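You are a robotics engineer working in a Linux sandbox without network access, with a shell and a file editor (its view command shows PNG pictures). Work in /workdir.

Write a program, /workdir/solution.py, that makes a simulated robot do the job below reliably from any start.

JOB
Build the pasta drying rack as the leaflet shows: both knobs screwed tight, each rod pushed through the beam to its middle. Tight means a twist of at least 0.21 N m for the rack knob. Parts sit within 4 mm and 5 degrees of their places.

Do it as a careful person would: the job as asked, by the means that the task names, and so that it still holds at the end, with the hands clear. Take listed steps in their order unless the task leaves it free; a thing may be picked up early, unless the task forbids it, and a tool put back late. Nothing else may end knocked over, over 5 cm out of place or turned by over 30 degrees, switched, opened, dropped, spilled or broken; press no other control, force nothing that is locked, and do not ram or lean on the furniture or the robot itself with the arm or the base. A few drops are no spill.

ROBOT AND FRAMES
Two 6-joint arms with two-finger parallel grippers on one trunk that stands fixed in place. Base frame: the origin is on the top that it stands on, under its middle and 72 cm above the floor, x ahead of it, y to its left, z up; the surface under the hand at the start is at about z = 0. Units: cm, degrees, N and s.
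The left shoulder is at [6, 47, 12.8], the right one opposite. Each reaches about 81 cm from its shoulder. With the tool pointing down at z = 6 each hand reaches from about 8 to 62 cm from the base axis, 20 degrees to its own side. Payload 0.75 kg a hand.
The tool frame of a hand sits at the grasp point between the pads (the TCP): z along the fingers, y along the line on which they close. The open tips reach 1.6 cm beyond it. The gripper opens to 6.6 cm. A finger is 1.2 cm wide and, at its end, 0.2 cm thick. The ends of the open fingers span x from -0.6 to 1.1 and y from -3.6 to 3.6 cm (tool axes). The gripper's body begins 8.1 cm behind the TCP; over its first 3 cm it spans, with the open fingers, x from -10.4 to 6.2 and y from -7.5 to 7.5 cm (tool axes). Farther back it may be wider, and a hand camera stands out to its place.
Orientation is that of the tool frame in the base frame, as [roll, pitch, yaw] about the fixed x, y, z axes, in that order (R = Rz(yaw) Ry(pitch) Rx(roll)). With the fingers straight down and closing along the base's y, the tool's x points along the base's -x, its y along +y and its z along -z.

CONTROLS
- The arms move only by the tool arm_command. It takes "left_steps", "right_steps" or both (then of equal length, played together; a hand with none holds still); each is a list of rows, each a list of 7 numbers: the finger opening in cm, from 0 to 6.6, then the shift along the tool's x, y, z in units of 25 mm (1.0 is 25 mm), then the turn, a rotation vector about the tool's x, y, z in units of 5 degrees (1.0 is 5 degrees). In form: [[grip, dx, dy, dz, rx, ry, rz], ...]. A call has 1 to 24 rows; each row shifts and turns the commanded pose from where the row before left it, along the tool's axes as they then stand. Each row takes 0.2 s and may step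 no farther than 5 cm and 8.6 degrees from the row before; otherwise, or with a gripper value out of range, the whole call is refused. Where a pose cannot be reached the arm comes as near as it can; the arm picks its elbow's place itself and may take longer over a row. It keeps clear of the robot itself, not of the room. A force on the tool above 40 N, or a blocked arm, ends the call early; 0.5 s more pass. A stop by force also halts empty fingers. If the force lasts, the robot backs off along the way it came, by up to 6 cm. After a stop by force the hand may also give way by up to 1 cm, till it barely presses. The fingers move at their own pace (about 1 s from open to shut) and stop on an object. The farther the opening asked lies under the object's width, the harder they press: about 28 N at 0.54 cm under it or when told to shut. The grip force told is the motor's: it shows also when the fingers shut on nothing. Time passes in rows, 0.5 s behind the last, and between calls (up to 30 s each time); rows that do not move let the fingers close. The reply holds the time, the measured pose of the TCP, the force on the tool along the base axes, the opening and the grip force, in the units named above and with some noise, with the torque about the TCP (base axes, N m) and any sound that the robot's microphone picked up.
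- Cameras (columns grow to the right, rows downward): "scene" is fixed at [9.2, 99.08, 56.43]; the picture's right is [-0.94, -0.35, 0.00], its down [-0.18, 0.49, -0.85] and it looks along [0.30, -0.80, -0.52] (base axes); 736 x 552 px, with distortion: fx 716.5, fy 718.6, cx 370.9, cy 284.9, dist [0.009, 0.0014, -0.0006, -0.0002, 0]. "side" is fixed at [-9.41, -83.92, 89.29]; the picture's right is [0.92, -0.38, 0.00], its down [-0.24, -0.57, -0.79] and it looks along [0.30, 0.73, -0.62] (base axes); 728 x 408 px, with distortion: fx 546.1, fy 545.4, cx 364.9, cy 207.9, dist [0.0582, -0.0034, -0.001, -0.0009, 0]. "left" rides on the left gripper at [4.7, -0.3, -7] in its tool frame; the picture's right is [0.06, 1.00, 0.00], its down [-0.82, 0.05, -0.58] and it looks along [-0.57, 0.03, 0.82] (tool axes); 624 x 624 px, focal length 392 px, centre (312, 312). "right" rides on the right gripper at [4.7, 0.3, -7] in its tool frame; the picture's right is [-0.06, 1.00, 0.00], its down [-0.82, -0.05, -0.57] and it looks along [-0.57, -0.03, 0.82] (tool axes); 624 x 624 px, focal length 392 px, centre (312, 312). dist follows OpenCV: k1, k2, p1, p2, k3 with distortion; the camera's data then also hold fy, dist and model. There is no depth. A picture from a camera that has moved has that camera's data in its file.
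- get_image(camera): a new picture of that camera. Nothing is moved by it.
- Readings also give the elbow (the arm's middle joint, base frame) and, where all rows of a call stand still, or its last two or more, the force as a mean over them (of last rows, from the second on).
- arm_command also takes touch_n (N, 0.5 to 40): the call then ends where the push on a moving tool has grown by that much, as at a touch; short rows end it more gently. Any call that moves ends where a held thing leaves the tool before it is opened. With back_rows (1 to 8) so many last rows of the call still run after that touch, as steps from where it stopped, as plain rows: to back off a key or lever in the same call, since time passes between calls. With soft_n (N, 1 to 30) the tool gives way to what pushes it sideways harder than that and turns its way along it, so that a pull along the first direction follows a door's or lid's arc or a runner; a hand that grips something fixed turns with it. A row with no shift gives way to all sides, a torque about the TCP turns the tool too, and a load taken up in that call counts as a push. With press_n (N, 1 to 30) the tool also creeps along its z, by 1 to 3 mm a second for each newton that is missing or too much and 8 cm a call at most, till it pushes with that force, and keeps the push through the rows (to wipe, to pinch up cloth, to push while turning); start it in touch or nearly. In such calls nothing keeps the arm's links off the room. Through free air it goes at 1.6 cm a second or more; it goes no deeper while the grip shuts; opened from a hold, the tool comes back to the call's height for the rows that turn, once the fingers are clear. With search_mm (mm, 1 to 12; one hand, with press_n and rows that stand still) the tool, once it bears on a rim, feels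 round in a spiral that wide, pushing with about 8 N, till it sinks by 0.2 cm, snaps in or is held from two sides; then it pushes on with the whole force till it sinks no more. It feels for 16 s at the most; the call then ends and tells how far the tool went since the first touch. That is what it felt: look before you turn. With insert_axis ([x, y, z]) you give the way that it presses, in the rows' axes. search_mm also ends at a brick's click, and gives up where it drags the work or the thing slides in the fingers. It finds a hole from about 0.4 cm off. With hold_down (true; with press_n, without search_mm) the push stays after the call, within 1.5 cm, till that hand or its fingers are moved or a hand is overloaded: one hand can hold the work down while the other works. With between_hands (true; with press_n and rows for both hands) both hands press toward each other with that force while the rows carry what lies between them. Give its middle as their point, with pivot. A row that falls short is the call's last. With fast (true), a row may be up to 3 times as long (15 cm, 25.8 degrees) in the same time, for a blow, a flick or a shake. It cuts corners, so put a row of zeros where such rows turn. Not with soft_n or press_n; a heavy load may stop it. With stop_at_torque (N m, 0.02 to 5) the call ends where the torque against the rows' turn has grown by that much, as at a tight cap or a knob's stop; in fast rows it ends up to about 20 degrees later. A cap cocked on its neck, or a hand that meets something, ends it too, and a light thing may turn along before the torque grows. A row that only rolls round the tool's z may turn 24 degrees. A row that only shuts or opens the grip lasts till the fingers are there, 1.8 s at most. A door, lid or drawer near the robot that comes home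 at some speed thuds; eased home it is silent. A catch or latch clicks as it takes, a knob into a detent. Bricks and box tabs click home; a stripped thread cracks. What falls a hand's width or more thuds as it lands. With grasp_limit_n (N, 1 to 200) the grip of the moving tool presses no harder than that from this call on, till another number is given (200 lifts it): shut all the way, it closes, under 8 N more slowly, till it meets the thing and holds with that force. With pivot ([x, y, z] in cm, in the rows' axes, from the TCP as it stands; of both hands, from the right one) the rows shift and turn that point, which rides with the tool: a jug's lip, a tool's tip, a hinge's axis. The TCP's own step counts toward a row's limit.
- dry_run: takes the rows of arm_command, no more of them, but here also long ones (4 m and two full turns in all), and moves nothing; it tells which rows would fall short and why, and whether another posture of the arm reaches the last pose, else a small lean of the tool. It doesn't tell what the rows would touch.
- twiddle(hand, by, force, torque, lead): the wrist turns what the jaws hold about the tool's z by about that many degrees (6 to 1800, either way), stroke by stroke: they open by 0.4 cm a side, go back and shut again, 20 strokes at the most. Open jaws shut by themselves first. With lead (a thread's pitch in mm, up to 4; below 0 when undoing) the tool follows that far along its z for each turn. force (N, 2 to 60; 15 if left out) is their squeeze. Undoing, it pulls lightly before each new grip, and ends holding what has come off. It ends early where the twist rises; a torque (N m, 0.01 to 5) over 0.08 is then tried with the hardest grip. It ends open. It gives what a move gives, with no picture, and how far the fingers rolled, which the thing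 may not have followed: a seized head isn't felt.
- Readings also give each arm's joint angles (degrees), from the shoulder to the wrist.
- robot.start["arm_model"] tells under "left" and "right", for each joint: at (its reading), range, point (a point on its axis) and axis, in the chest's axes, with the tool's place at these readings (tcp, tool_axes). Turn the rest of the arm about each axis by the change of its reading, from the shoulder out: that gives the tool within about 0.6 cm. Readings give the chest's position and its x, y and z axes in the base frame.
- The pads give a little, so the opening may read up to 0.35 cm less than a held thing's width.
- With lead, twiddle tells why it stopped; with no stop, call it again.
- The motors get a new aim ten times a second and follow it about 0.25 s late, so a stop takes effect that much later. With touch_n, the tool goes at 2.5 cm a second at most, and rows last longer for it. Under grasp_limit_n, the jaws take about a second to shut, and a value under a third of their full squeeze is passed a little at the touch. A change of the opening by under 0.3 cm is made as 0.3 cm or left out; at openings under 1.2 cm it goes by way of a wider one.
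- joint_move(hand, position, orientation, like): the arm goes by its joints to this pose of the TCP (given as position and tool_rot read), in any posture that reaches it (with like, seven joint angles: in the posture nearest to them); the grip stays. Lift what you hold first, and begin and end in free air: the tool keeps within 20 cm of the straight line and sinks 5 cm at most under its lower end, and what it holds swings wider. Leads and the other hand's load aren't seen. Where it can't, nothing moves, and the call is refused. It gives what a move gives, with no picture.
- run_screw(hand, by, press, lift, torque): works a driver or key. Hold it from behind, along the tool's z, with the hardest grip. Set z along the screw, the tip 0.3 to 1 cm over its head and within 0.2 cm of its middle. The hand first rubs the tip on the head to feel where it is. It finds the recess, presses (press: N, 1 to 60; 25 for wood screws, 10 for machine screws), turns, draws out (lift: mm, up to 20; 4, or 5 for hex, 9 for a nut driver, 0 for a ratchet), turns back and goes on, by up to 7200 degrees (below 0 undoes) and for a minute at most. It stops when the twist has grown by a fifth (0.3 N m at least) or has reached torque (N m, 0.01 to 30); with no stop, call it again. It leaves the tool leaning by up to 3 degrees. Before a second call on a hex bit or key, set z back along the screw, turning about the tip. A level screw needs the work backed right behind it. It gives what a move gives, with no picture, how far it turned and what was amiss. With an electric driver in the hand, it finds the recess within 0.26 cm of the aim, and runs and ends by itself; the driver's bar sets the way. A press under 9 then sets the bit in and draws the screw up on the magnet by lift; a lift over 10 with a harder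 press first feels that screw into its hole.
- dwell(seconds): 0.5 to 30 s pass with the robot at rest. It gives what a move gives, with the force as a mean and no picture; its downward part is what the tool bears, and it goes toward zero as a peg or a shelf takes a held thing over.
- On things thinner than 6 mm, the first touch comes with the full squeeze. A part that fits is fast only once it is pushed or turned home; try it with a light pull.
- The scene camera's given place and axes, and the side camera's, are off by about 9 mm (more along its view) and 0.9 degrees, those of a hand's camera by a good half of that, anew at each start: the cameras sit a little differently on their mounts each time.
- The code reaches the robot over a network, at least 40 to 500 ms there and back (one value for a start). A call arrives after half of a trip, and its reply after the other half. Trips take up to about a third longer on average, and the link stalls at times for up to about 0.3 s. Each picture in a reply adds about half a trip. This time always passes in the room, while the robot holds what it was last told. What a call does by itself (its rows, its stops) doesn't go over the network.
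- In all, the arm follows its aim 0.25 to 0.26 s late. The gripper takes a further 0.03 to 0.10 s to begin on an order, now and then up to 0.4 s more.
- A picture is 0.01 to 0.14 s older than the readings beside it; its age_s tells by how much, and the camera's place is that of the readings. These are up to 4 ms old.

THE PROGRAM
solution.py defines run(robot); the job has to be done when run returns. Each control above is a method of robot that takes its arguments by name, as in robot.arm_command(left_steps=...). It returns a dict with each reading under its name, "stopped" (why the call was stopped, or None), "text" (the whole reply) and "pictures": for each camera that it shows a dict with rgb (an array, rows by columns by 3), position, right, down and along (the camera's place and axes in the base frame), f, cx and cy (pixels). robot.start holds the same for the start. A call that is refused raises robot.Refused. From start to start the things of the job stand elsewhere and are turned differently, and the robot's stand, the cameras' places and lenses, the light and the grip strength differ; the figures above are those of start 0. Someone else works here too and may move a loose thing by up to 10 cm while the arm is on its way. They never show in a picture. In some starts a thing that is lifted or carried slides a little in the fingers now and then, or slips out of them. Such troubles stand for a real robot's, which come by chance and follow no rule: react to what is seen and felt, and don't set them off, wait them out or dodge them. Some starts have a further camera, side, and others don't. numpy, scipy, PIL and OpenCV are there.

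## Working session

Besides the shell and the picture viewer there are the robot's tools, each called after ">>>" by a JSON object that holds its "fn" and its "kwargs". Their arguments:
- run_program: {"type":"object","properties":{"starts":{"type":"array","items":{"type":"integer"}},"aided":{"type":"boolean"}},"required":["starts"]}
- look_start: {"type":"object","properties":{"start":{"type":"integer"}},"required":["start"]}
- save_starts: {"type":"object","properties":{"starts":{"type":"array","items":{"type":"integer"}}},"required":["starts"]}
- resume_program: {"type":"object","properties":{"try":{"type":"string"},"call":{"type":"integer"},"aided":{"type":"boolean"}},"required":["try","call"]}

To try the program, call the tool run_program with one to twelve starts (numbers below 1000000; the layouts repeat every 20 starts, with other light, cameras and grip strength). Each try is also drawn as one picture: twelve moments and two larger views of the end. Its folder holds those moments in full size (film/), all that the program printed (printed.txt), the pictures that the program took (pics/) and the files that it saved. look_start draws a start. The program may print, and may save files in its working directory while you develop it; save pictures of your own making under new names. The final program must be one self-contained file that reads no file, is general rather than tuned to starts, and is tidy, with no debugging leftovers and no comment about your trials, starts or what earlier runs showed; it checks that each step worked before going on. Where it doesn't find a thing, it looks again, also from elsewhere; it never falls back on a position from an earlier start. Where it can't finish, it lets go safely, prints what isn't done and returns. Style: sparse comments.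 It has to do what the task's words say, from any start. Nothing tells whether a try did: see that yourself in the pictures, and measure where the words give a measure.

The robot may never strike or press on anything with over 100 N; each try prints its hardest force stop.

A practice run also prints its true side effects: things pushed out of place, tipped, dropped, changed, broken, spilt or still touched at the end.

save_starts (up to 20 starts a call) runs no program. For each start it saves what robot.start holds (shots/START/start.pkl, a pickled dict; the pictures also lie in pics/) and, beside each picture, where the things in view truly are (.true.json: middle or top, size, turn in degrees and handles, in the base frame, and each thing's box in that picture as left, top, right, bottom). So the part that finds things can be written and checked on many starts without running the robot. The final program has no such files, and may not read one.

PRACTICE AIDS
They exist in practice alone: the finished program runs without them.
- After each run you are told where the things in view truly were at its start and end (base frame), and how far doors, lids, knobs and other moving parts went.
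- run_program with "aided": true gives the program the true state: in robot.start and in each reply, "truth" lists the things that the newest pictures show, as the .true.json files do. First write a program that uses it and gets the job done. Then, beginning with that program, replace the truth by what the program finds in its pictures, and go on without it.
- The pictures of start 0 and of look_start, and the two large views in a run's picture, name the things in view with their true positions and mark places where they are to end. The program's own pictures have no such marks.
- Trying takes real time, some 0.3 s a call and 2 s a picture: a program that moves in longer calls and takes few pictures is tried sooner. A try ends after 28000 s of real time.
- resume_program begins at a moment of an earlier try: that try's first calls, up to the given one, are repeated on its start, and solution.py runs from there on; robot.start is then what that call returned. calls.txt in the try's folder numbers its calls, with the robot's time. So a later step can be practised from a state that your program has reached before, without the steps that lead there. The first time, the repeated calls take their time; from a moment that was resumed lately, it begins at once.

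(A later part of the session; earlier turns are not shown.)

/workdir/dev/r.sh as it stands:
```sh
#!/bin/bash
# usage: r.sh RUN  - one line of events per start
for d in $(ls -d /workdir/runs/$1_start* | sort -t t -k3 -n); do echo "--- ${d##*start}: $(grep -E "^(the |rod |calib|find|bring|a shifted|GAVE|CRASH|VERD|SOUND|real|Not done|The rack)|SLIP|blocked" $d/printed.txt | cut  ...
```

View /workdir/runs/046_start29/film.png

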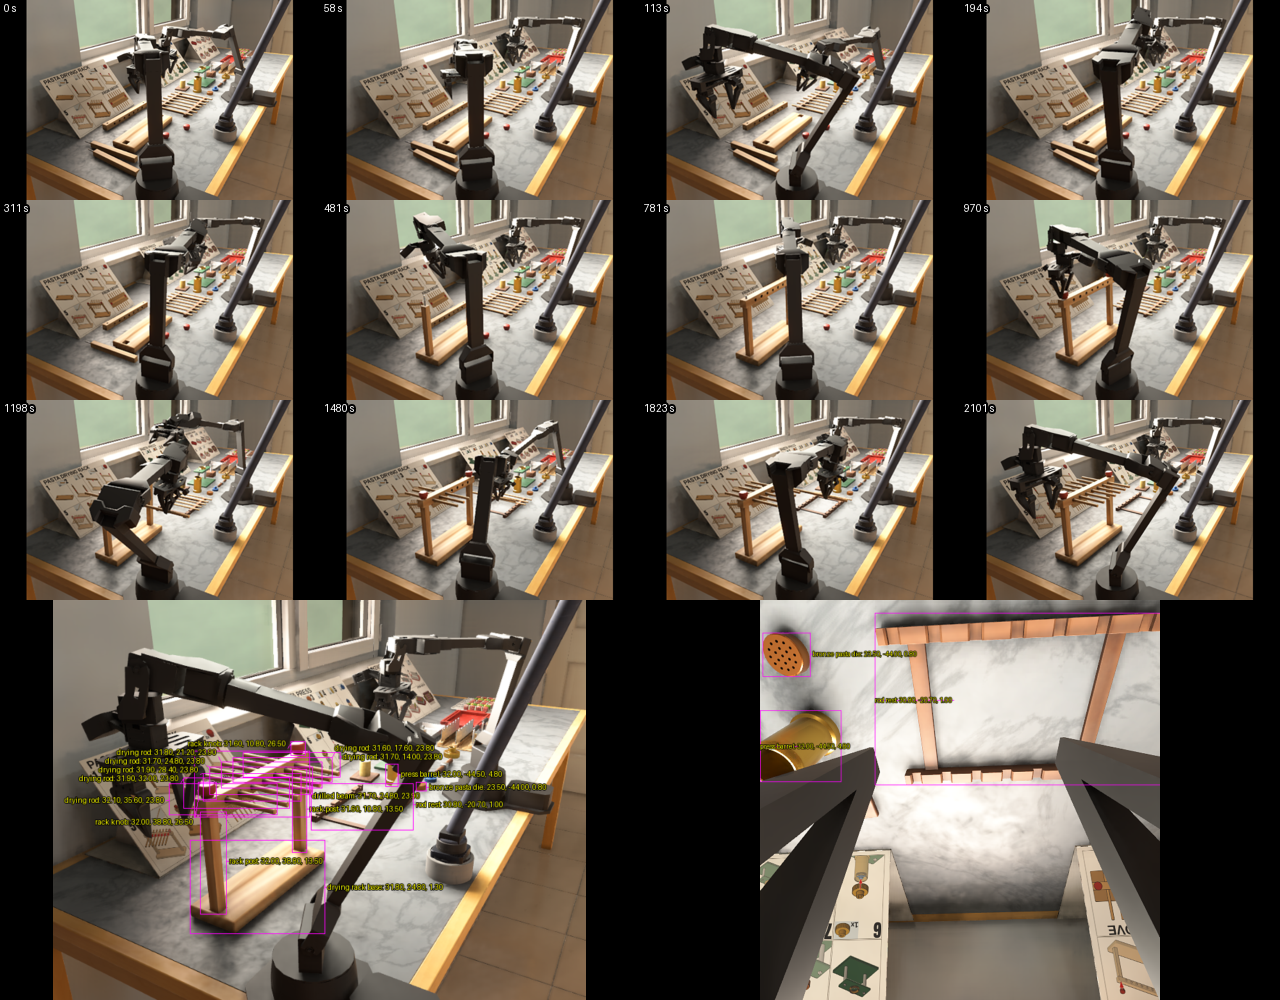

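>>> {"fn": "run_program", "kwargs": {"starts": [40,41,42,43,44,45,46,47,48,50,51,52], "aided": true}}

```text
start 40: the program ran to its end; ended at 1741 s after 1048 calls; force stops 0; side effects: none; picture: runs/047_start40/film.png
truly, at the start (base frame, cm): drying rack base middle [34.4, 22.9, 1.3], turned -83.0 degrees; drilled beam middle [48.3, 23.4, 1.4], turned -91.0 degrees; rack post middle [39.4, 53.5, 1.1], turned -108.0 degrees; rack post middle [35.2, 44.5, 1.1], turned -93.0 degrees; drying rod middle [36.2, -1.1, 1.7], turned -94.0 degrees; drying rod middle [35.2, -5.0, 1.7], turned -94.0 degrees; drying rod middle [35.4, -9.1, 1.7], turned -94.0 degrees; drying rod middle [35.5, -13.1, 1.7], turned -94.0 degrees; drying rod middle [34.5, -17.0, 1.7], turned -94.0 degrees; drying rod middle [34.4, -21.0, 1.7], turned -94.0 degrees; drying rod middle [33.5, -25.0, 1.7], turned -94.0 degrees; rack knob middle [17.8, 19.3, 1.2], turned 52.0 degrees; rack knob middle [14.2, 33.3, 1.2], turned 30.0 degrees; pasta press stand middle [36.0, -51.0, 5.5], turned -90.0 degrees; pasta dough middle [42.0, -34.0, 3.5], turned 0.0 degrees; press barrel middle [32.0, -34.5, 4.8], turned -90.0 degrees
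truly, at the end (base frame, cm): drying rack base middle [33.4, 28.7, 1.3], turned -83.0 degrees; drilled beam middle [33.5, 28.7, 23.9], turned -83.0 degrees; rack post middle [35.0, 14.8, 13.5], turned -174.0 degrees; rack post middle [31.8, 42.6, 13.5], turned -174.0 degrees; drying rod middle [32.3, 39.5, 23.8], turned -83.0 degrees; drying rod middle [32.7, 35.9, 23.8], turned -84.0 degrees; drying rod middle [33.1, 32.3, 23.8], turned -83.0 degrees; drying rod middle [33.6, 28.8, 23.8], turned -83.0 degrees; drying rod middle [33.9, 25.2, 23.8], turned -84.0 degrees; drying rod middle [34.3, 21.6, 23.8], turned -84.0 degrees; drying rod middle [34.7, 18.0, 23.8], turned -83.0 degrees; rack knob middle [31.8, 42.6, 26.5], turned 126.0 degrees; rack knob middle [35.0, 14.8, 26.5], turned 171.0 degrees; press barrel middle [32.0, -34.5, 4.8], turned -90.0 degrees; bronze pasta die middle [23.5, -34.0, 0.8], turned 0.0 degrees; pasta dough middle [42.0, -34.0, 3.5], turned 0.0 degrees

start 41: the program ran to its end; ended at 5639 s after 3531 calls; force stops 0; side effects: none; picture: runs/047_start41/film.png
truly, at the start (base frame, cm): drying rack base middle [36.1, 35.0, 1.3], turned -92.0 degrees; drilled beam middle [47.6, 35.5, 1.4], turned -92.0 degrees; rack post middle [26.9, 62.8, 1.1], turned -79.0 degrees; rack post middle [35.0, 54.2, 1.1], turned -90.0 degrees; drying rod middle [36.7, 9.4, 1.7], turned -100.0 degrees; drying rod middle [35.3, 5.6, 1.7], turned -100.0 degrees; drying rod middle [35.1, 1.6, 1.7], turned -100.0 degrees; drying rod middle [34.8, -2.4, 1.7], turned -100.0 degrees; drying rod middle [33.4, -6.2, 1.7], turned -100.0 degrees; drying rod middle [32.9, -10.2, 1.7], turned -100.0 degrees; drying rod middle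 [31.7, -14.0, 1.7], turned -100.0 degrees; rack knob middle [21.5, 41.0, 1.2], turned -57.0 degrees; rack knob middle [19.3, 26.6, 1.2], turned 83.0 degrees; pasta press stand middle [36.0, -41.0, 5.5], turned -90.0 degrees; spindle holder middle [36.0, -58.0, 1.8], turned -90.0 degrees; press handle middle [23.0, -45.0, 1.0], turned -90.0 degrees
truly, at the end (base frame, cm): drying rack base middle [36.6, 35.0, 1.3], turned -93.0 degrees; drilled beam middle [36.7, 35.0, 23.9], turned -93.0 degrees; rack post middle [35.8, 21.0, 13.5], turned 176.0 degrees; rack post middle [37.5, 49.0, 13.5], turned 176.0 degrees; drying rod middle [37.5, 45.8, 23.8], turned -93.0 degrees; drying rod middle [37.3, 42.2, 23.8], turned -94.0 degrees; drying rod middle [44.9, 38.1, 23.6], turned -94.0 degrees; drying rod middle [36.7, 35.0, 23.8], turned -93.0 degrees; drying rod middle [36.5, 31.4, 23.8], turned -93.0 degrees; drying rod middle [36.5, 27.8, 23.8], turned -93.0 degrees; drying rod middle [36.2, 24.2, 23.8], turned -93.0 degrees; rack knob middle [35.8, 21.0, 26.5], turned 45.0 degrees; rack knob middle [37.5, 49.0, 26.5], turned -86.0 degrees; press barrel middle [32.0, -24.5, 4.8], turned -90.0 degrees; bronze pasta die middle [23.5, -24.0, 0.8], turned 0.0 degrees; press piston middle [23.0, -32.0, 1.3], turned 0.0 degrees

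start 42: the program ran to its end; ended at 2685 s after 1530 calls; force stops 3, the hardest at 45 N; side effects: none; picture: runs/047_start42/film.png
truly, at the start (base frame, cm): drying rack base middle [33.2, 10.2, 1.3], turned -94.0 degrees; drilled beam middle [45.9, 9.3, 1.4], turned -94.0 degrees; rack post middle [34.0, 41.8, 1.1], turned -95.0 degrees; rack post middle [29.5, 33.2, 1.1], turned -96.0 degrees; drying rod middle [31.9, -10.5, 1.7], turned -97.0 degrees; drying rod middle [30.7, -14.4, 1.7], turned -97.0 degrees; drying rod middle [30.7, -18.4, 1.7], turned -97.0 degrees; drying rod middle [30.5, -22.4, 1.7], turned -97.0 degrees; drying rod middle [29.3, -26.3, 1.7], turned -97.0 degrees; drying rod middle [29.0, -30.3, 1.7], turned -97.0 degrees; drying rod middle [28.0, -34.2, 1.7], turned -97.0 degrees; rack knob middle [23.0, 13.1, 1.2], turned -98.0 degrees; rack knob middle [12.3, 21.0, 1.2], turned 174.0 degrees; rod rest middle [30.0, -22.5, 1.0], turned -97.0 degrees; drying rack leaflet middle [64.1, 19.8, 11.8], turned -88.0 degrees; press barrel middle [32.0, -44.5, 4.8], turned -90.0 degrees
truly, at the end (base frame, cm): drying rack base middle [32.2, 25.6, 1.3], turned -94.0 degrees; drilled beam middle [32.2, 25.7, 23.9], turned -94.0 degrees; rack post middle [31.1, 11.7, 13.5], turned 174.0 degrees; rack post middle [33.2, 39.6, 13.5], turned 174.0 degrees; drying rod middle [33.1, 36.4, 23.8], turned -95.0 degrees; drying rod middle [32.8, 32.9, 23.8], turned -94.0 degrees; drying rod middle [32.6, 29.3, 23.8], turned -94.0 degrees; drying rod middle [32.3, 25.7, 23.8], turned -94.0 degrees; drying rod middle [32.1, 22.1, 23.8], turned -93.0 degrees; drying rod middle [31.9, 18.5, 23.8], turned -94.0 degrees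; drying rod middle [31.4, 14.9, 23.8], turned -95.0 degrees; rack knob middle [33.2, 39.6, 26.5], turned 80.0 degrees; rack knob middle [31.1, 11.7, 26.5], turned -32.0 degrees; rod rest middle [30.2, -22.5, 1.0], turned -98.0 degrees; press barrel middle [32.0, -44.5, 4.8], turned -90.0 degrees; bronze pasta die middle [23.5, -44.0, 0.8], turned 0.0 degrees

start 43: the program ran to its end; ended at 2412 s after 1282 calls; force stops 0; side effects: none; picture: runs/047_start43/film.png
truly, at the start (base frame, cm): drying rack base middle [35.4, 11.5, 1.3], turned -93.0 degrees; drilled beam middle [45.9, 9.9, 1.4], turned -86.0 degrees; rack post middle [38.2, 43.8, 1.1], turned -99.0 degrees; rack post middle [28.4, 33.2, 1.1], turned -83.0 degrees; drying rod middle [31.2, -10.4, 1.7], turned -98.0 degrees; drying rod middle [30.0, -14.3, 1.7], turned -98.0 degrees; drying rod middle [29.9, -18.3, 1.7], turned -98.0 degrees; drying rod middle [29.8, -22.3, 1.7], turned -98.0 degrees; drying rod middle [28.5, -26.2, 1.7], turned -98.0 degrees; drying rod middle [28.2, -30.2, 1.7], turned -98.0 degrees; drying rod middle [27.1, -34.1, 1.7], turned -98.0 degrees; rack knob middle [12.1, 13.2, 1.2], turned 132.0 degrees; rack knob middle [24.7, 20.9, 1.2], turned 83.0 degrees; rod rest middle [29.3, -22.4, 1.0], turned -98.0 degrees; drying rack leaflet middle [63.3, 9.7, 11.8], turned -91.0 degrees; press barrel middle [32.0, -44.5, 4.8], turned -90.0 degrees
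truly, at the end (base frame, cm): drying rack base middle [36.1, 27.9, 1.3], turned -93.0 degrees; drilled beam middle [36.1, 27.9, 23.9], turned -93.0 degrees; rack post middle [35.3, 13.9, 13.5], turned 176.0 degrees; rack post middle [36.8, 41.8, 13.5], turned 176.0 degrees; drying rod middle [36.7, 38.7, 23.8], turned -93.0 degrees; drying rod middle [36.5, 35.0, 23.8], turned -94.0 degrees; drying rod middle [36.4, 31.5, 23.8], turned -93.0 degrees; drying rod middle [36.1, 27.9, 23.8], turned -93.0 degrees; drying rod middle [36.0, 24.3, 23.8], turned -93.0 degrees; drying rod middle [35.9, 20.6, 23.8], turned -93.0 degrees; drying rod middle [35.7, 17.1, 23.8], turned -93.0 degrees; rack knob middle [36.8, 41.8, 26.5], turned -27.0 degrees; rack knob middle [35.3, 13.9, 26.5], turned -141.0 degrees; rod rest middle [29.4, -22.1, 1.0], turned -98.0 degrees; press barrel middle [32.0, -44.5, 4.8], turned -90.0 degrees; bronze pasta die middle [23.5, -44.0, 0.8], turned 0.0 degrees

start 44: the program ran to its end; ended at 2074 s after 1077 calls; force stops 0; side effects: none; picture: runs/047_start44/film.png
truly, at the start (base frame, cm): drying rack base middle [35.1, 12.7, 1.3], turned 87.0 degrees; drilled beam middle [46.5, 13.3, 1.4], turned -85.0 degrees; rack post middle [41.0, 43.9, 1.1], turned -93.0 degrees; rack post middle [33.7, 33.4, 1.1], turned -85.0 degrees; drying rod middle [34.9, -8.9, 1.7], turned -83.0 degrees; drying rod middle [34.7, -12.9, 1.7], turned -83.0 degrees; drying rod middle [35.7, -16.8, 1.7], turned -83.0 degrees; drying rod middle [36.5, -20.8, 1.7], turned -83.0 degrees; drying rod middle [36.3, -24.8, 1.7], turned -83.0 degrees; drying rod middle [36.9, -28.8, 1.7], turned -83.0 degrees; drying rod middle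 [36.9, -32.8, 1.7], turned -83.0 degrees; rack knob middle [20.9, 4.5, 1.2], turned -61.0 degrees; rack knob middle [22.9, 13.5, 1.2], turned 108.0 degrees; rod rest middle [36.0, -20.9, 1.0], turned -83.0 degrees; drying rack leaflet middle [64.0, 10.3, 11.8], turned -86.0 degrees; press barrel middle [32.0, -44.5, 4.8], turned -90.0 degrees
truly, at the end (base frame, cm): drying rack base middle [35.7, 27.7, 1.3], turned 87.0 degrees; drilled beam middle [35.7, 27.6, 23.9], turned -93.0 degrees; rack post middle [35.1, 13.7, 13.5], turned 177.0 degrees; rack post middle [36.3, 41.6, 13.5], turned 176.0 degrees; drying rod middle [36.2, 38.4, 23.8], turned -92.0 degrees; drying rod middle [36.1, 34.8, 23.8], turned -92.0 degrees; drying rod middle [35.9, 31.2, 23.9], turned -93.0 degrees; drying rod middle [35.8, 27.6, 23.8], turned -93.0 degrees; drying rod middle [35.5, 24.0, 23.8], turned -93.0 degrees; drying rod middle [35.4, 20.4, 23.8], turned -92.0 degrees; drying rod middle [35.0, 16.8, 23.8], turned -93.0 degrees; rack knob middle [36.3, 41.7, 26.5], turned 78.0 degrees; rack knob middle [35.1, 13.7, 26.5], turned -111.0 degrees; rod rest middle [36.4, -21.0, 1.0], turned -84.0 degrees; press barrel middle [32.0, -44.5, 4.8], turned -90.0 degrees; bronze pasta die middle [23.5, -44.0, 0.8], turned 0.0 degrees

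start 45: the program ran to its end; ended at 1871 s after 1013 calls; force stops 0; side effects: none; picture: runs/047_start45/film.png
truly, at the start (base frame, cm): drying rack base middle [31.9, 17.5, 1.3], turned -94.0 degrees; drilled beam middle [43.8, 16.1, 1.4], turned 84.0 degrees; rack post middle [43.7, 48.8, 1.1], turned -100.0 degrees; rack post middle [34.2, 37.5, 1.1], turned -90.0 degrees; drying rod middle [30.9, -5.4, 1.7], turned -93.0 degrees; drying rod middle [30.0, -9.3, 1.7], turned -93.0 degrees; drying rod middle [30.3, -13.4, 1.7], turned -93.0 degrees; drying rod middle [30.5, -17.4, 1.7], turned -93.0 degrees; drying rod middle [29.7, -21.3, 1.7], turned -93.0 degrees; drying rod middle [29.7, -25.3, 1.7], turned -93.0 degrees; drying rod middle [29.0, -29.3, 1.7], turned -93.0 degrees; rack knob middle [19.3, 8.9, 1.2], turned -29.0 degrees; rack knob middle [15.5, 21.3, 1.2], turned 102.0 degrees; rod rest middle [30.0, -17.4, 1.0], turned -93.0 degrees; drying rack leaflet middle [62.8, 11.8, 11.8], turned -94.0 degrees; press barrel middle [32.0, -39.5, 4.8], turned -90.0 degrees
truly, at the end (base frame, cm): drying rack base middle [32.2, 24.7, 1.3], turned -94.0 degrees; drilled beam middle [32.1, 24.6, 23.9], turned 86.0 degrees; rack post middle [31.3, 10.7, 13.5], turned 176.0 degrees; rack post middle [33.1, 38.6, 13.5], turned 175.0 degrees; drying rod middle [32.9, 35.4, 23.9], turned -94.0 degrees; drying rod middle [32.7, 31.8, 23.8], turned -93.0 degrees; drying rod middle [32.4, 28.2, 23.8], turned -93.0 degrees; drying rod middle [32.2, 24.7, 23.8], turned -93.0 degrees; drying rod middle [31.9, 21.1, 23.8], turned -94.0 degrees; drying rod middle [31.7, 17.5, 23.9], turned -94.0 degrees; drying rod middle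 [31.4, 13.9, 23.8], turned -94.0 degrees; rack knob middle [33.1, 38.6, 26.5], turned 162.0 degrees; rack knob middle [31.3, 10.7, 26.5], turned -113.0 degrees; press barrel middle [32.0, -39.5, 4.8], turned -90.0 degrees; rod rest middle [30.6, -17.2, 1.0], turned -93.0 degrees; bronze pasta die middle [23.5, -39.0, 0.8], turned 0.0 degrees

start 46: the program ran to its end; ended at 1840 s after 1041 calls; force stops 0; side effects: none; picture: runs/047_start46/film.png
truly, at the start (base frame, cm): drying rack base middle [34.2, 22.9, 1.3], turned -89.0 degrees; drilled beam middle [45.6, 23.8, 1.4], turned 89.0 degrees; rack post middle [29.9, 51.5, 1.1], turned -103.0 degrees; rack post middle [35.8, 43.6, 1.1], turned -89.0 degrees; drying rod middle [19.3, -2.3, 1.7], turned -80.0 degrees; drying rod middle [19.3, -6.4, 1.7], turned -80.0 degrees; drying rod middle [20.5, -10.2, 1.7], turned -80.0 degrees; drying rod middle [21.6, -14.1, 1.7], turned -80.0 degrees; drying rod middle [21.6, -18.1, 1.7], turned -80.0 degrees; drying rod middle [22.5, -22.0, 1.7], turned -80.0 degrees; drying rod middle [22.7, -26.1, 1.7], turned -80.0 degrees; rack knob middle [11.6, 17.6, 1.2], turned 37.0 degrees; rack knob middle [23.6, 27.4, 1.2], turned 158.0 degrees; pasta press stand middle [36.0, -51.0, 5.5], turned -90.0 degrees; pasta dough middle [42.0, -34.0, 3.5], turned 0.0 degrees; press barrel middle [32.0, -34.5, 4.8], turned -90.0 degrees
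truly, at the end (base frame, cm): drying rack base middle [33.5, 27.4, 1.3], turned -90.0 degrees; drilled beam middle [33.4, 27.4, 23.9], turned 90.0 degrees; rack post middle [33.4, 13.4, 13.5], turned 180.0 degrees; rack post middle [33.5, 41.4, 13.5], turned 179.0 degrees; drying rod middle [33.5, 38.2, 23.8], turned -90.0 degrees; drying rod middle [33.5, 34.6, 23.8], turned -90.0 degrees; drying rod middle [33.5, 31.0, 23.8], turned -90.0 degrees; drying rod middle [33.5, 27.4, 23.8], turned -90.0 degrees; drying rod middle [33.4, 23.8, 23.8], turned -90.0 degrees; drying rod middle [33.4, 20.2, 23.8], turned -90.0 degrees; drying rod middle [33.2, 16.6, 23.8], turned -90.0 degrees; rack knob middle [33.5, 41.4, 26.5], turned -131.0 degrees; rack knob middle [33.4, 13.4, 26.5], turned -98.0 degrees; press barrel middle [32.0, -34.5, 4.8], turned -90.0 degrees; bronze pasta die middle [23.5, -34.0, 0.8], turned 0.0 degrees; rod rest middle [21.2, -14.1, 1.0], turned -80.0 degrees

start 47: the program ran to its end; ended at 1823 s after 1018 calls; force stops 0; side effects: none; picture: runs/047_start47/film.png
truly, at the start (base frame, cm): drying rack base middle [33.2, 14.2, 1.3], turned -83.0 degrees; drilled beam middle [44.0, 13.8, 1.4], turned -90.0 degrees; rack post middle [35.2, 40.2, 1.1], turned -92.0 degrees; rack post middle [34.0, 33.8, 1.1], turned -90.0 degrees; drying rod middle [25.9, -6.6, 1.7], turned -96.0 degrees; drying rod middle [24.8, -10.5, 1.7], turned -96.0 degrees; drying rod middle [24.9, -14.5, 1.7], turned -96.0 degrees; drying rod middle [24.9, -18.5, 1.7], turned -96.0 degrees; drying rod middle [23.7, -22.4, 1.7], turned -96.0 degrees; drying rod middle [23.5, -26.4, 1.7], turned -96.0 degrees; drying rod middle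 [22.6, -30.4, 1.7], turned -96.0 degrees; rack knob middle [14.2, 4.9, 1.2], turned -27.0 degrees; rack knob middle [20.7, 22.2, 1.2], turned -24.0 degrees; rod rest middle [24.4, -18.6, 1.0], turned -96.0 degrees; drying rack leaflet middle [62.6, 8.6, 11.8], turned -94.0 degrees; press barrel middle [32.0, -44.5, 4.8], turned -90.0 degrees
truly, at the end (base frame, cm): drying rack base middle [31.2, 26.6, 1.3], turned -85.0 degrees; drilled beam middle [31.2, 26.6, 23.9], turned -85.0 degrees; rack post middle [32.4, 12.6, 13.5], turned -176.0 degrees; rack post middle [30.0, 40.5, 13.5], turned -176.0 degrees; drying rod middle [30.4, 37.4, 23.8], turned -84.0 degrees; drying rod middle [30.7, 33.8, 23.8], turned -85.0 degrees; drying rod middle [30.9, 30.2, 23.8], turned -85.0 degrees; drying rod middle [31.3, 26.6, 23.8], turned -85.0 degrees; drying rod middle [31.5, 23.0, 23.8], turned -86.0 degrees; drying rod middle [31.8, 19.4, 23.8], turned -85.0 degrees; drying rod middle [32.3, 15.9, 23.9], turned -85.0 degrees; rack knob middle [30.0, 40.5, 26.5], turned 166.0 degrees; rack knob middle [32.4, 12.6, 26.5], turned -171.0 degrees; rod rest middle [24.7, -18.6, 1.0], turned -97.0 degrees; press barrel middle [32.0, -44.5, 4.8], turned -90.0 degrees; bronze pasta die middle [23.5, -44.0, 0.8], turned 0.0 degrees

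start 48: the program ran to its end; ended at 1951 s after 1037 calls; force stops 0; side effects: none; picture: runs/047_start48/film.png
truly, at the start (base frame, cm): drying rack base middle [34.9, 24.8, 1.3], turned -84.0 degrees; drilled beam middle [45.5, 22.0, 1.4], turned -89.0 degrees; rack post middle [44.1, 49.2, 1.1], turned -89.0 degrees; rack post middle [32.3, 44.9, 1.1], turned -88.0 degrees; drying rod middle [34.1, 0.1, 1.7], turned -101.0 degrees; drying rod middle [32.6, -3.7, 1.7], turned -101.0 degrees; drying rod middle [32.4, -7.7, 1.7], turned -101.0 degrees; drying rod middle [32.0, -11.7, 1.7], turned -101.0 degrees; drying rod middle [30.6, -15.5, 1.7], turned -101.0 degrees; drying rod middle [30.1, -19.5, 1.7], turned -101.0 degrees; drying rod middle [28.8, -23.4, 1.7], turned -101.0 degrees; rack knob middle [9.2, 21.4, 1.2], turned -14.0 degrees; rack knob middle [15.6, 33.1, 1.2], turned -147.0 degrees; pasta press stand middle [36.0, -51.0, 5.5], turned -90.0 degrees; pasta dough middle [42.0, -34.0, 3.5], turned 0.0 degrees; press barrel middle [32.0, -34.5, 4.8], turned -90.0 degrees
truly, at the end (base frame, cm): drying rack base middle [34.6, 28.4, 1.3], turned -85.0 degrees; drilled beam middle [34.6, 28.4, 23.9], turned -85.0 degrees; rack post middle [33.3, 42.3, 13.5], turned -175.0 degrees; rack post middle [36.0, 14.5, 13.5], turned -175.0 degrees; drying rod middle [33.7, 39.2, 23.8], turned -85.0 degrees; drying rod middle [34.1, 35.6, 23.8], turned -85.0 degrees; drying rod middle [34.4, 32.0, 23.8], turned -85.0 degrees; drying rod middle [34.7, 28.5, 23.8], turned -84.0 degrees; drying rod middle [34.9, 24.8, 23.8], turned -85.0 degrees; drying rod middle [35.5, 21.3, 23.8], turned -85.0 degrees; drying rod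 middle [35.7, 17.7, 23.8], turned 96.0 degrees; rack knob middle [33.3, 42.3, 26.5], turned -166.0 degrees; rack knob middle [36.0, 14.5, 26.5], turned -17.0 degrees; press barrel middle [32.0, -34.5, 4.8], turned -90.0 degrees; bronze pasta die middle [23.5, -34.0, 0.8], turned 0.0 degrees; pasta dough middle [42.0, -34.0, 3.5], turned 0.0 degrees

start 50: the program ran to its end; ended at 1938 s after 1163 calls; force stops 0; side effects: none; picture: runs/047_start50/film.png
truly, at the start (base frame, cm): drying rack base middle [30.2, 13.4, 1.3], turned -87.0 degrees; drilled beam middle [42.5, 15.0, 1.4], turned -99.0 degrees; rack post middle [27.0, 41.3, 1.1], turned -82.0 degrees; rack post middle [34.3, 34.4, 1.1], turned -90.0 degrees; drying rod middle [27.6, -10.4, 1.7], turned -104.0 degrees; drying rod middle [25.9, -14.1, 1.7], turned -104.0 degrees; drying rod middle [25.4, -18.1, 1.7], turned -104.0 degrees; drying rod middle [24.8, -22.1, 1.7], turned -104.0 degrees; drying rod middle [23.1, -25.8, 1.7], turned -104.0 degrees; drying rod middle [22.3, -29.7, 1.7], turned -104.0 degrees; drying rod middle [20.9, -33.5, 1.7], turned -104.0 degrees; rack knob middle [18.7, 18.0, 1.2], turned 74.0 degrees; rack knob middle [16.9, 26.0, 1.2], turned -145.0 degrees; rod rest middle [24.3, -22.1, 1.0], turned -104.0 degrees; drying rack leaflet middle [64.9, 10.2, 11.8], turned -91.0 degrees
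truly, at the end (base frame, cm): drying rack base middle [29.5, 24.8, 1.3], turned -87.0 degrees; drilled beam middle [29.4, 24.8, 23.9], turned -87.0 degrees; rack post middle [30.1, 10.9, 13.5], turned -177.0 degrees; rack post middle [28.8, 38.7, 13.5], turned -177.0 degrees; drying rod middle [29.0, 35.6, 23.9], turned -86.0 degrees; drying rod middle [29.3, 32.0, 23.9], turned -87.0 degrees; drying rod middle [29.4, 28.4, 23.9], turned -87.0 degrees; drying rod middle [29.5, 24.8, 23.9], turned -87.0 degrees; drying rod middle [29.8, 21.2, 23.9], turned -87.0 degrees; drying rod middle [29.8, 17.6, 23.9], turned -87.0 degrees; drying rod middle [30.0, 14.0, 23.8], turned -88.0 degrees; rack knob middle [28.8, 38.7, 26.5], turned -100.0 degrees; rack knob middle [30.1, 10.9, 26.5], turned -3.0 degrees; rod rest middle [24.2, -21.7, 1.0], turned -102.0 degrees; press barrel middle [32.0, -44.5, 4.8], turned -90.0 degrees; bronze pasta die middle [23.5, -44.0, 0.8], turned 0.0 degrees

start 51: the program ran to its end; ended at 2138 s after 1167 calls; force stops 1, the hardest at 47 N; side effects: none; picture: runs/047_start51/film.png
truly, at the start (base frame, cm): drying rack base middle [31.4, 11.8, 1.3], turned -88.0 degrees; drilled beam middle [44.6, 8.7, 1.4], turned -82.0 degrees; rack post middle [36.2, 44.0, 1.1], turned -77.0 degrees; rack post middle [27.9, 33.6, 1.1], turned -94.0 degrees; drying rod middle [27.5, -9.1, 1.7], turned -100.0 degrees; drying rod middle [26.1, -12.9, 1.7], turned -100.0 degrees; drying rod middle [25.9, -16.9, 1.7], turned -100.0 degrees; drying rod middle [25.6, -20.9, 1.7], turned -100.0 degrees; drying rod middle [24.2, -24.7, 1.7], turned -100.0 degrees; drying rod middle [23.7, -28.7, 1.7], turned -100.0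 degrees; drying rod middle [22.5, -32.6, 1.7], turned -100.0 degrees; rack knob middle [10.8, 15.8, 1.2], turned -3.0 degrees; rack knob middle [19.7, 12.5, 1.2], turned 156.0 degrees; rod rest middle [25.0, -20.9, 1.0], turned -100.0 degrees; drying rack leaflet middle [63.8, 14.1, 11.8], turned -96.0 degrees
truly, at the end (base frame, cm): drying rack base middle [30.8, 25.1, 1.3], turned -88.0 degrees; drilled beam middle [30.8, 25.1, 23.9], turned -88.0 degrees; rack post middle [31.3, 11.1, 13.5], turned -179.0 degrees; rack post middle [30.4, 39.1, 13.5], turned -179.0 degrees; drying rod middle [30.6, 35.9, 23.8], turned -88.0 degrees; drying rod middle [30.8, 32.3, 23.8], turned -88.0 degrees; drying rod middle [30.9, 28.7, 23.8], turned -88.0 degrees; drying rod middle [30.9, 25.1, 23.8], turned -88.0 degrees; drying rod middle [31.2, 21.5, 23.8], turned -88.0 degrees; drying rod middle [31.0, 17.9, 23.8], turned -88.0 degrees; drying rod middle [31.1, 14.3, 23.8], turned 92.0 degrees; rack knob middle [31.3, 11.1, 26.5], turned 153.0 degrees; rack knob middle [30.4, 39.1, 26.5], turned -21.0 degrees; rod rest middle [25.4, -21.1, 1.0], turned -100.0 degrees; press barrel middle [32.0, -44.5, 4.8], turned -90.0 degrees; bronze pasta die middle [23.5, -44.0, 0.8], turned 0.0 degrees

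start 52: the program ran to its end; ended at 2160 s after 1164 calls; force stops 0; side effects: none; picture: runs/047_start52/film.png
truly, at the start (base frame, cm): drying rack base middle [30.5, 20.1, 1.3], turned -90.0 degrees; drilled beam middle [41.4, 22.9, 1.4], turned -92.0 degrees; rack post middle [28.7, 52.6, 1.1], turned -109.0 degrees; rack post middle [30.2, 43.5, 1.1], turned -91.0 degrees; drying rod middle [25.7, -2.6, 1.7], turned -89.0 degrees; drying rod middle [25.1, -6.6, 1.7], turned -89.0 degrees; drying rod middle [25.6, -10.6, 1.7], turned -89.0 degrees; drying rod middle [26.1, -14.6, 1.7], turned -89.0 degrees; drying rod middle [25.5, -18.6, 1.7], turned -89.0 degrees; drying rod middle [25.8, -22.6, 1.7], turned -89.0 degrees; drying rod middle [25.3, -26.6, 1.7], turned -89.0 degrees; rack knob middle [21.2, 36.7, 1.2], turned -53.0 degrees; rack knob middle [15.9, 28.0, 1.2], turned -59.0 degrees; rod rest middle [25.6, -14.7, 1.0], turned -89.0 degrees; drying rack leaflet middle [57.6, 29.5, 11.8], turned -90.0 degrees; press barrel middle [27.0, -34.5, 4.8], turned -90.0 degrees
truly, at the end (base frame, cm): drying rack base middle [30.8, 23.9, 1.3], turned -90.0 degrees; drilled beam middle [30.7, 23.8, 23.9], turned -90.0 degrees; rack post middle [30.8, 9.9, 13.5], turned 179.0 degrees; rack post middle [30.8, 37.9, 13.5], turned 180.0 degrees; drying rod middle [30.8, 34.6, 23.8], turned -90.0 degrees; drying rod middle [30.9, 31.0, 23.8], turned -90.0 degrees; drying rod middle [30.7, 27.4, 23.8], turned -90.0 degrees; drying rod middle [30.8, 23.8, 23.8], turned -90.0 degrees; drying rod middle [30.6, 20.2, 23.8], turned -90.0 degrees; drying rod middle [30.6, 16.6, 23.8], turned -90.0 degrees; drying rod middle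 [30.7, 13.0, 23.8], turned -90.0 degrees; rack knob middle [30.8, 9.9, 26.5], turned 76.0 degrees; rack knob middle [30.8, 37.9, 26.5], turned 114.0 degrees; press barrel middle [27.0, -34.5, 4.8], turned -90.0 degrees; pasta dough middle [37.0, -34.0, 3.5], turned 0.0 degrees; bronze pasta die middle [18.5, -34.0, 0.8], turned 0.0 degrees
```

```bash
cd /workdir; dev/r.sh 047 16 | fold -w 400
```

```text
--- 40: rod 6: not right yet|VERDICT post z [13.5 13.5] beam z 23.9 knob z [26.5 26.5] rods [0.11 0.09 0.08 0.18 0.06 0.05 0.03] twists [0.27 0.3 ]|real 1666 cpu 60 t 1740.9 |
--- 41: f378   SLIP rod t 1345.7 [32.6  -9.34  7.64]|rod 6: the rod slipped out of the left hand|3 a shifted rod: not right yet|a shifted rod: the rod is not in its hole|4 a shifted rod: not right yet|the last look at the rods: a rod is off its middle|5 a shifted rod: not right yet|2 a shifted rod: cannot make out how the rod sits|a shifted rod: not right yet|the last look at the rods: a rod is of
f its middle|the last look at the rods: cannot make out how the rod sits|4 a shifted rod: not right yet|a shifted rod: the rod is not in its hole|a shifted rod: not right yet|a shifted rod: the rod is not in its hole|a shifted rod: not right yet|
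--- 42: rod 3: not right yet|f327   blocked 7.19 [-0.16  0.15 -1.25 -0.66 -0.57  0.83]|rod 4: something blocks the right hand|f349   blocked 6.53 [-0.16  0.08 -1.22 -0.64 -0.67  0.48]|rod 4: something blocks the right hand|f371   blocked 7.99 [-0.13  0.12 -1.24 -0.68 -0.72  0.66]|rod 4: something blocks the right hand|2 rod 4: not right yet|f694   blocked 26.94 [ 0.21 -0.11 -0.3   0.4   0.49  0.03
]|rod 7: something blocks the right hand|f713   blocked 25.42 [ 0.21 -0.14 -0.29  0.57  0.39  0.59]|rod 7: something blocks the right hand|2 a shifted rod: not right yet|VERDICT post z [13.5 13.5] beam z 23.9 knob z [26.5 26.5] rods [0.13 0.09 0.16 0.13 0.2  0.27 0.04] twists [0.33 0.34]|real 2469 cpu 94 t 2684.3 |
--- 43: the right post: the post is not where it was|2 rod 3: not right yet|rod 5: not right yet|rod 7: the rod is not in its hole|VERDICT post z [13.5 13.5] beam z 23.9 knob z [26.5 26.5] rods [0.05 0.05 0.14 0.03 0.12 0.22 0.21] twists [0.36 0.36]|real 2259 cpu 77 t 2410.2 |
--- 44: rod 7: the rod is not in its hole|VERDICT post z [13.5 13.5] beam z 23.9 knob z [26.5 26.5] rods [ 0.04  0.09  0.05  0.1  -0.04  0.01 -0.23] twists [0.3  0.32]|real 1993 cpu 61 t 2072.8 |
--- 45: VERDICT post z [13.5 13.5] beam z 23.9 knob z [26.5 26.5] rods [ 0.04  0.07  0.    0.03 -0.04 -0.01 -0.07] twists [0.33 0.31]|real 1786 cpu 60 t 1870.0 |
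--- 46: the right knob: the knob is not where it was|VERDICT post z [13.5 13.5] beam z 23.9 knob z [26.5 26.5] rods [ 0.03  0.04  0.05  0.07 -0.02 -0.01 -0.19] twists [0.33 0.39]|real 1763 cpu 60 t 1839.3 |
--- 47: VERDICT post z [13.5 13.5] beam z 23.9 knob z [26.5 26.5] rods [ 0.13  0.12  0.01  0.1  -0.01 -0.02  0.18] twists [0.35 0.34]|real 1776 cpu 59 t 1821.9 |
--- 48: rod 5: not right yet|VERDICT post z [13.5 13.5] beam z 23.9 knob z [26.5 26.5] rods [ 0.12  0.17  0.12  0.08 -0.08  0.18  0.03] twists [0.3  0.33]|real 1901 cpu 62 t 1949.5 |
--- 50: f463   blocked 25.13 [ 0.14 -0.14 -0.17  0.39  0.35  0.67]|rod 7: something blocks the right hand|VERDICT post z [13.5 13.5] beam z 23.9 knob z [26.5 26.5] rods [0.07 0.2  0.13 0.07 0.2  0.03 0.06] twists [0.32 0.25]|real 1949 cpu 66 t 1937.5 |
--- 51: f268   blocked 4.61 [-0.26  0.3  -1.31 -1.24 -0.73  0.63]|rod 4: something blocks the right hand|f596   blocked 26.96 [ 0.16 -0.14 -0.19  0.4   0.2   0.44]|rod 7: something blocks the right hand|rod 7: not right yet|VERDICT post z [13.5 13.5] beam z 23.9 knob z [26.5 26.5] rods [ 0.11  0.2   0.18  0.07  0.25 -0.06 -0.08] twists [0.33 0.34]|real 1991 cpu 73 t 2137.5 |
--- 52: rod 3: the rod is not in its hole|2 rod 5: not right yet|VERDICT post z [13.5 13.5] beam z 23.9 knob z [26.5 26.5] rods [ 0.03  0.13 -0.07  0.03 -0.17 -0.17 -0.07] twists [0.33 0.33]|real 2067 cpu 76 t 2158.8 |
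```

```bash
cd /workdir; f=runs/047_start41/printed.txt; grep -n -E "^##|inspect rod|SLIP|review|==" $f | sed -n 14,62p | cut -c1-140; n=$(grep -n "the last look" $f | head -1 | cut -d: -f1); sed -n "$((n+10)),$((n+75))p" $f | cut -c1-170
```

```text
86:== checkpoint c6 call 330 t 639.2
87:## the left knob
101:== checkpoint c7 call 415 t 816.5
102:## rod 1
149:f131   inspect rod 10.8 125 1.0 0.09 [ 0.17 -0.01 -0.01  0.   -0.26  0.16]
150:== checkpoint c8 call 481 t 916.5
151:## rod 2
204:f201   inspect rod 7.2 125 1.0 0.1 [ 0.1   0.01 -0.01 -0.    0.12  0.02]
205:== checkpoint c9 call 553 t 1018.7
206:## rod 3
253:f258   inspect rod 3.6 117 0.95 0.11 [ 0.22  0.   -0.01 -0.    0.26  0.02]
254:== checkpoint c10 call 619 t 1114.2
255:## rod 4
306:f319   inspect rod 0.0 109 0.87 0.11 [ 0.21  0.01 -0.01 -0.   -0.05 -0.12]
307:== checkpoint c11 call 693 t 1220.1
308:## rod 5
355:f376   inspect rod -3.6 124 0.99 0.11 [ 0.23  0.01 -0.01  0.   -0.13  0.38]
356:== checkpoint c12 call 763 t 1319.2
357:## rod 6
363:f378   SLIP rod t 1345.7 [32.6  -9.34  7.64]
371:f394   inspect rod -7.2 10 0.1 0.12 [-1.27 -0.   -0.   -0.    0.24 -0.22]
418:f451   inspect rod -7.2 124 1.0 0.1 [ 0.19  0.01 -0.01  0.   -0.1   0.89]
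419:== checkpoint c13 call 874 t 1506.9
420:## rod 7
467:f510   inspect rod -10.8 122 1.0 0.12 [-0.08  0.01 -0.01  0.   -0.41  0.42]
468:== checkpoint c14 call 945 t 1605.9
469:## the last look at the rods
472:f514   review -10.8 True [ -0.08 -10.8   -0.05  -0.    -0.22   1.01]
473:f515   review -7.2 True [ 0.2  -7.2  -0.06  0.   -0.22  0.94]
474:f516   review -3.6 True [ 0.26 -3.59 -0.04  0.   -0.22  0.59]
475:f517   review 0.0 True [ 0.18  0.02 -0.03 -0.   -0.17  0.2 ]
476:f518   review 3.6 True [ 0.26  3.61 -0.03 -0.   -0.2  -0.43]
477:f519   review 7.2 True [ 0.16  7.22 -0.02 -0.   -0.34 -0.27]
478:f520   review 10.8 True [ 0.17 10.79 -0.02  0.   -0.38 -0.06]
481:f533   inspect rod -3.6 124 0.99 0.11 [ 0.28  0.01 -0.01  0.   -0.05  0.33]
491:f554   inspect rod -3.6 124 1.0 0.11 [ 0.09  0.01 -0.01  0.   -0.04  0.23]
494:f567   inspect rod 3.6 87 0.78 0.21 [-10.74  -0.07  -0.1   -0.    -2.02   1.44]
543:f640   inspect rod 3.6 104 0.91 0.19 [-10.57  -0.08  -0.11  -0.    -1.53   1.06]
548:f654   inspect rod 3.6 113 0.91 0.22 [-12.37  -0.08  -0.11  -0.    -1.68   1.33]
597:f727   inspect rod 3.6 71 0.56 0.2 [ 3.34 -0.02 -0.02  0.    1.4  -1.06]
603:f741   inspect rod 3.6 116 0.94 0.21 [-12.2   -0.05  -0.06  -0.    -1.57   1.25]
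652:f814   inspect rod 3.6 73 0.66 0.13 [-1.25 -0.06 -0.09  0.   -1.86  1.15]
657:f828   inspect rod 3.6 110 0.9 0.22 [-12.2   -0.08  -0.12  -0.    -1.64   1.18]
665:f846   inspect rod 3.6 76 0.61 0.21 [ 3.73 -0.02 -0.03  0.    1.5  -1.28]
687:f883   inspect rod 3.6 106 0.94 0.19 [-10.41  -0.05  -0.07  -0.    -1.69   1.2 ]
692:f897   inspect rod 3.6 119 0.95 0.19 [-12.88  -0.07  -0.09  -0.    -1.43   1.35]
741:f970   inspect rod 3.6 106 0.87 0.18 [-10.29  -0.03  -0.04  -0.    -1.68   1.14]
746:f984   inspect rod 3.6 111 0.9 0.22 [-12.22  -0.01  -0.01  -0.    -1.56   1.26]
795:f1057   inspect rod 3.6 108 0.92 0.19 [-10.82  -0.06  -0.09  -0.    -1.59   1.22]
f521   rack 1.0 185 [-0.14  0.11  0.03 -0.   -0.1   0.02]
f522   beam 0.92 110 [-0.01 -0.07 -0.02  0.04 -0.23 -0.04]
f533   inspect rod -3.6 124 0.99 0.11 [ 0.28  0.01 -0.01  0.   -0.05  0.33]
f533   rolls 12 (0, 0)
f534   both 0.97 0.93 0.0 [ 0.18 -0.05 -0.01  0.02 -0.17 -0.02] [ 0.42 -0.14 -0.06 -0.14 -0.47  0.43]
f537   rod 0.96 223 0.04 [ 0.23  0.04 -0.02  0.    0.52  0.59]
f537   light 0.95 5.1
f538   beam 0.96 120 [ 0.21 -0.05 -0.11 -0.01 -0.11 -0.02]
f541   rod 0.84 105 0.12 [-0.02 -0.01 -0.02  0.   -0.44  0.23]
f541   slide 0.0 -0.02 [-0.01 -0.08 -0.02]
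f542   rack 1.0 194 [-0.02  0.03 -0.01  0.01 -0.11  0.14]
f543   beam 0.94 118 [-0.01 -0.05 -0.01  0.04 -0.2  -0.06]
f554   inspect rod -3.6 124 1.0 0.11 [ 0.09  0.01 -0.01  0.   -0.04  0.23]
f555   rack 0.94 166 [-0.01 -0.01  0.03  0.01 -0.11 -0.04]
f556   beam 0.98 144 [ 0.   -0.07 -0.01  0.04 -0.01 -0.08]
f567   inspect rod 3.6 87 0.78 0.21 [-10.74  -0.07  -0.1   -0.    -2.02   1.44]
f567   rolls 10 (-10, 8)
f568   both 0.99 0.94 0.0 [ 0.13 -0.19 -0.01 -0.03  0.5  -0.09] [ 0.48 -0.11  0.02 -0.08 -0.41  0.32]
f571   rod 0.68 141 0.15 [-11.18   0.13  -0.45   0.    -2.57  -0.28]
f571   light 0.0 0.0
f572   beam 0.93 141 [ 0.16 -0.27 -0.09 -0.02  0.6  -0.08]
f575   rod 0.88 98 0.29 [-11.36  -0.22  -0.25  -0.    -1.56   1.31]
f575   slide -9.98 -11.36 [ 0.01 -0.02 -0.1 ]
f576   beam 0.93 143 [ 0.16 -0.3  -0.14 -0.03  0.66 -0.08]
f579   rod 0.87 99 0.29 [-11.4   -0.21  -0.27  -0.    -1.61   1.23]
f579   slide -8.78 -11.4 [-0.08  0.03 -0.11]
f580   beam 0.93 143 [ 0.17 -0.3  -0.2  -0.05  0.66 -0.08]
f583   rod 0.87 97 0.28 [-10.71  -0.22  -0.23  -0.    -1.45   1.31]
f583   slide -7.58 -10.71 [-0.02 -0.   -0.12]
f584   beam 0.93 141 [ 0.18 -0.31 -0.24 -0.06  0.74 -0.1 ]
f587   rod 0.87 99 0.28 [-10.86  -0.2   -0.25   0.    -1.6    1.31]
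f587   slide -6.38 -10.86 [-0.09  0.01 -0.1 ]
f588   beam 0.93 138 [ 0.18 -0.32 -0.29 -0.08  0.77 -0.08]
f591   rod 0.91 101 0.28 [-10.87  -0.2   -0.25   0.    -1.6    1.28]
f591   slide -5.18 -10.87 [-0.07  0.04 -0.13]
f592   beam 0.93 135 [ 0.19 -0.33 -0.33 -0.11  0.83 -0.09]
f595   rod 0.92 99 0.27 [-10.77  -0.22  -0.23   0.    -1.5    1.38]
f595   slide -3.98 -10.77 [-0.07  0.04 -0.12]
f596   beam 0.93 138 [ 0.2  -0.32 -0.38 -0.13  0.84 -0.11]
f599   rod 0.92 101 0.28 [-10.87  -0.2   -0.25   0.    -1.59   1.26]
f599   slide -2.78 -10.87 [-0.09  0.11 -0.15]
f600   beam 0.93 137 [ 0.21 -0.32 -0.43 -0.15  0.84 -0.1 ]
f603   rod 0.89 99 0.27 [-10.87  -0.19  -0.24   0.    -1.51   1.18]
f603   slide -1.58 -10.87 [-0.07  0.04 -0.08]
f604   beam 0.93 136 [ 0.22 -0.31 -0.48 -0.18  0.82 -0.11]
f607   rod 0.91 104 0.27 [-10.8   -0.21  -0.21  -0.    -1.43   1.37]
f607   slide -0.38 -10.8 [-0.11  0.09 -0.19]
f608   beam 0.92 135 [ 0.23 -0.31 -0.53 -0.21  0.86 -0.11]
f611   rod 0.77 82 0.27 [-10.9   -0.18  -0.22   0.    -1.45   1.18]
f611   slide 0.82 -10.9 [-0.07  0.07 -0.14]
f612   beam 0.92 135 [ 0.23 -0.29 -0.58 -0.24  0.83 -0.1 ]
f615   rod 0.79 87 0.27 [-10.91  -0.17  -0.22   0.    -1.46   1.14]
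f615   slide 2.02 -10.91 [-0.12  0.14 -0.15]
f616   beam 0.93 133 [ 0.25 -0.28 -0.63 -0.27  0.84 -0.1 ]
f619   rod 0.81 92 0.27 [-10.89  -0.17  -0.22   0.    -1.5    1.14]
f619   slide 3.22 -10.89 [-0.06  0.03 -0.12]
f620   beam 0.93 69 [ 0.46 -0.27 -0.67 -0.3   1.23 -0.08]
f623   rod 0.84 99 0.27 [-11.05  -0.21  -0.26  -0.    -1.74   1.42]
f623   slide 4.42 -11.05 [-0.1   0.13 -0.21]
f624   beam 0.86 63 [ 1.39 -0.25 -0.72 -0.35  3.36 -0.05]
f627   rod 0.89 105 0.25 [-11.65  -0.41  -0.5   -0.    -3.06   2.49]
f627   slide 5.62 -11.65 [-0.1   0.11 -0.44]
f628   rack 0.98 167 [-0.03  0.03  0.01  0.   -0.11  0.01]
f629   beam 0.9 112 [-0.01 -0.08 -0.01  0.06 -0.24  0.02]
f640   inspect rod 3.6 104 0.91 0.19 [-10.57  -0.08  -0.11  -0.    -1.53   1.06]
a shifted rod: not right yet
```

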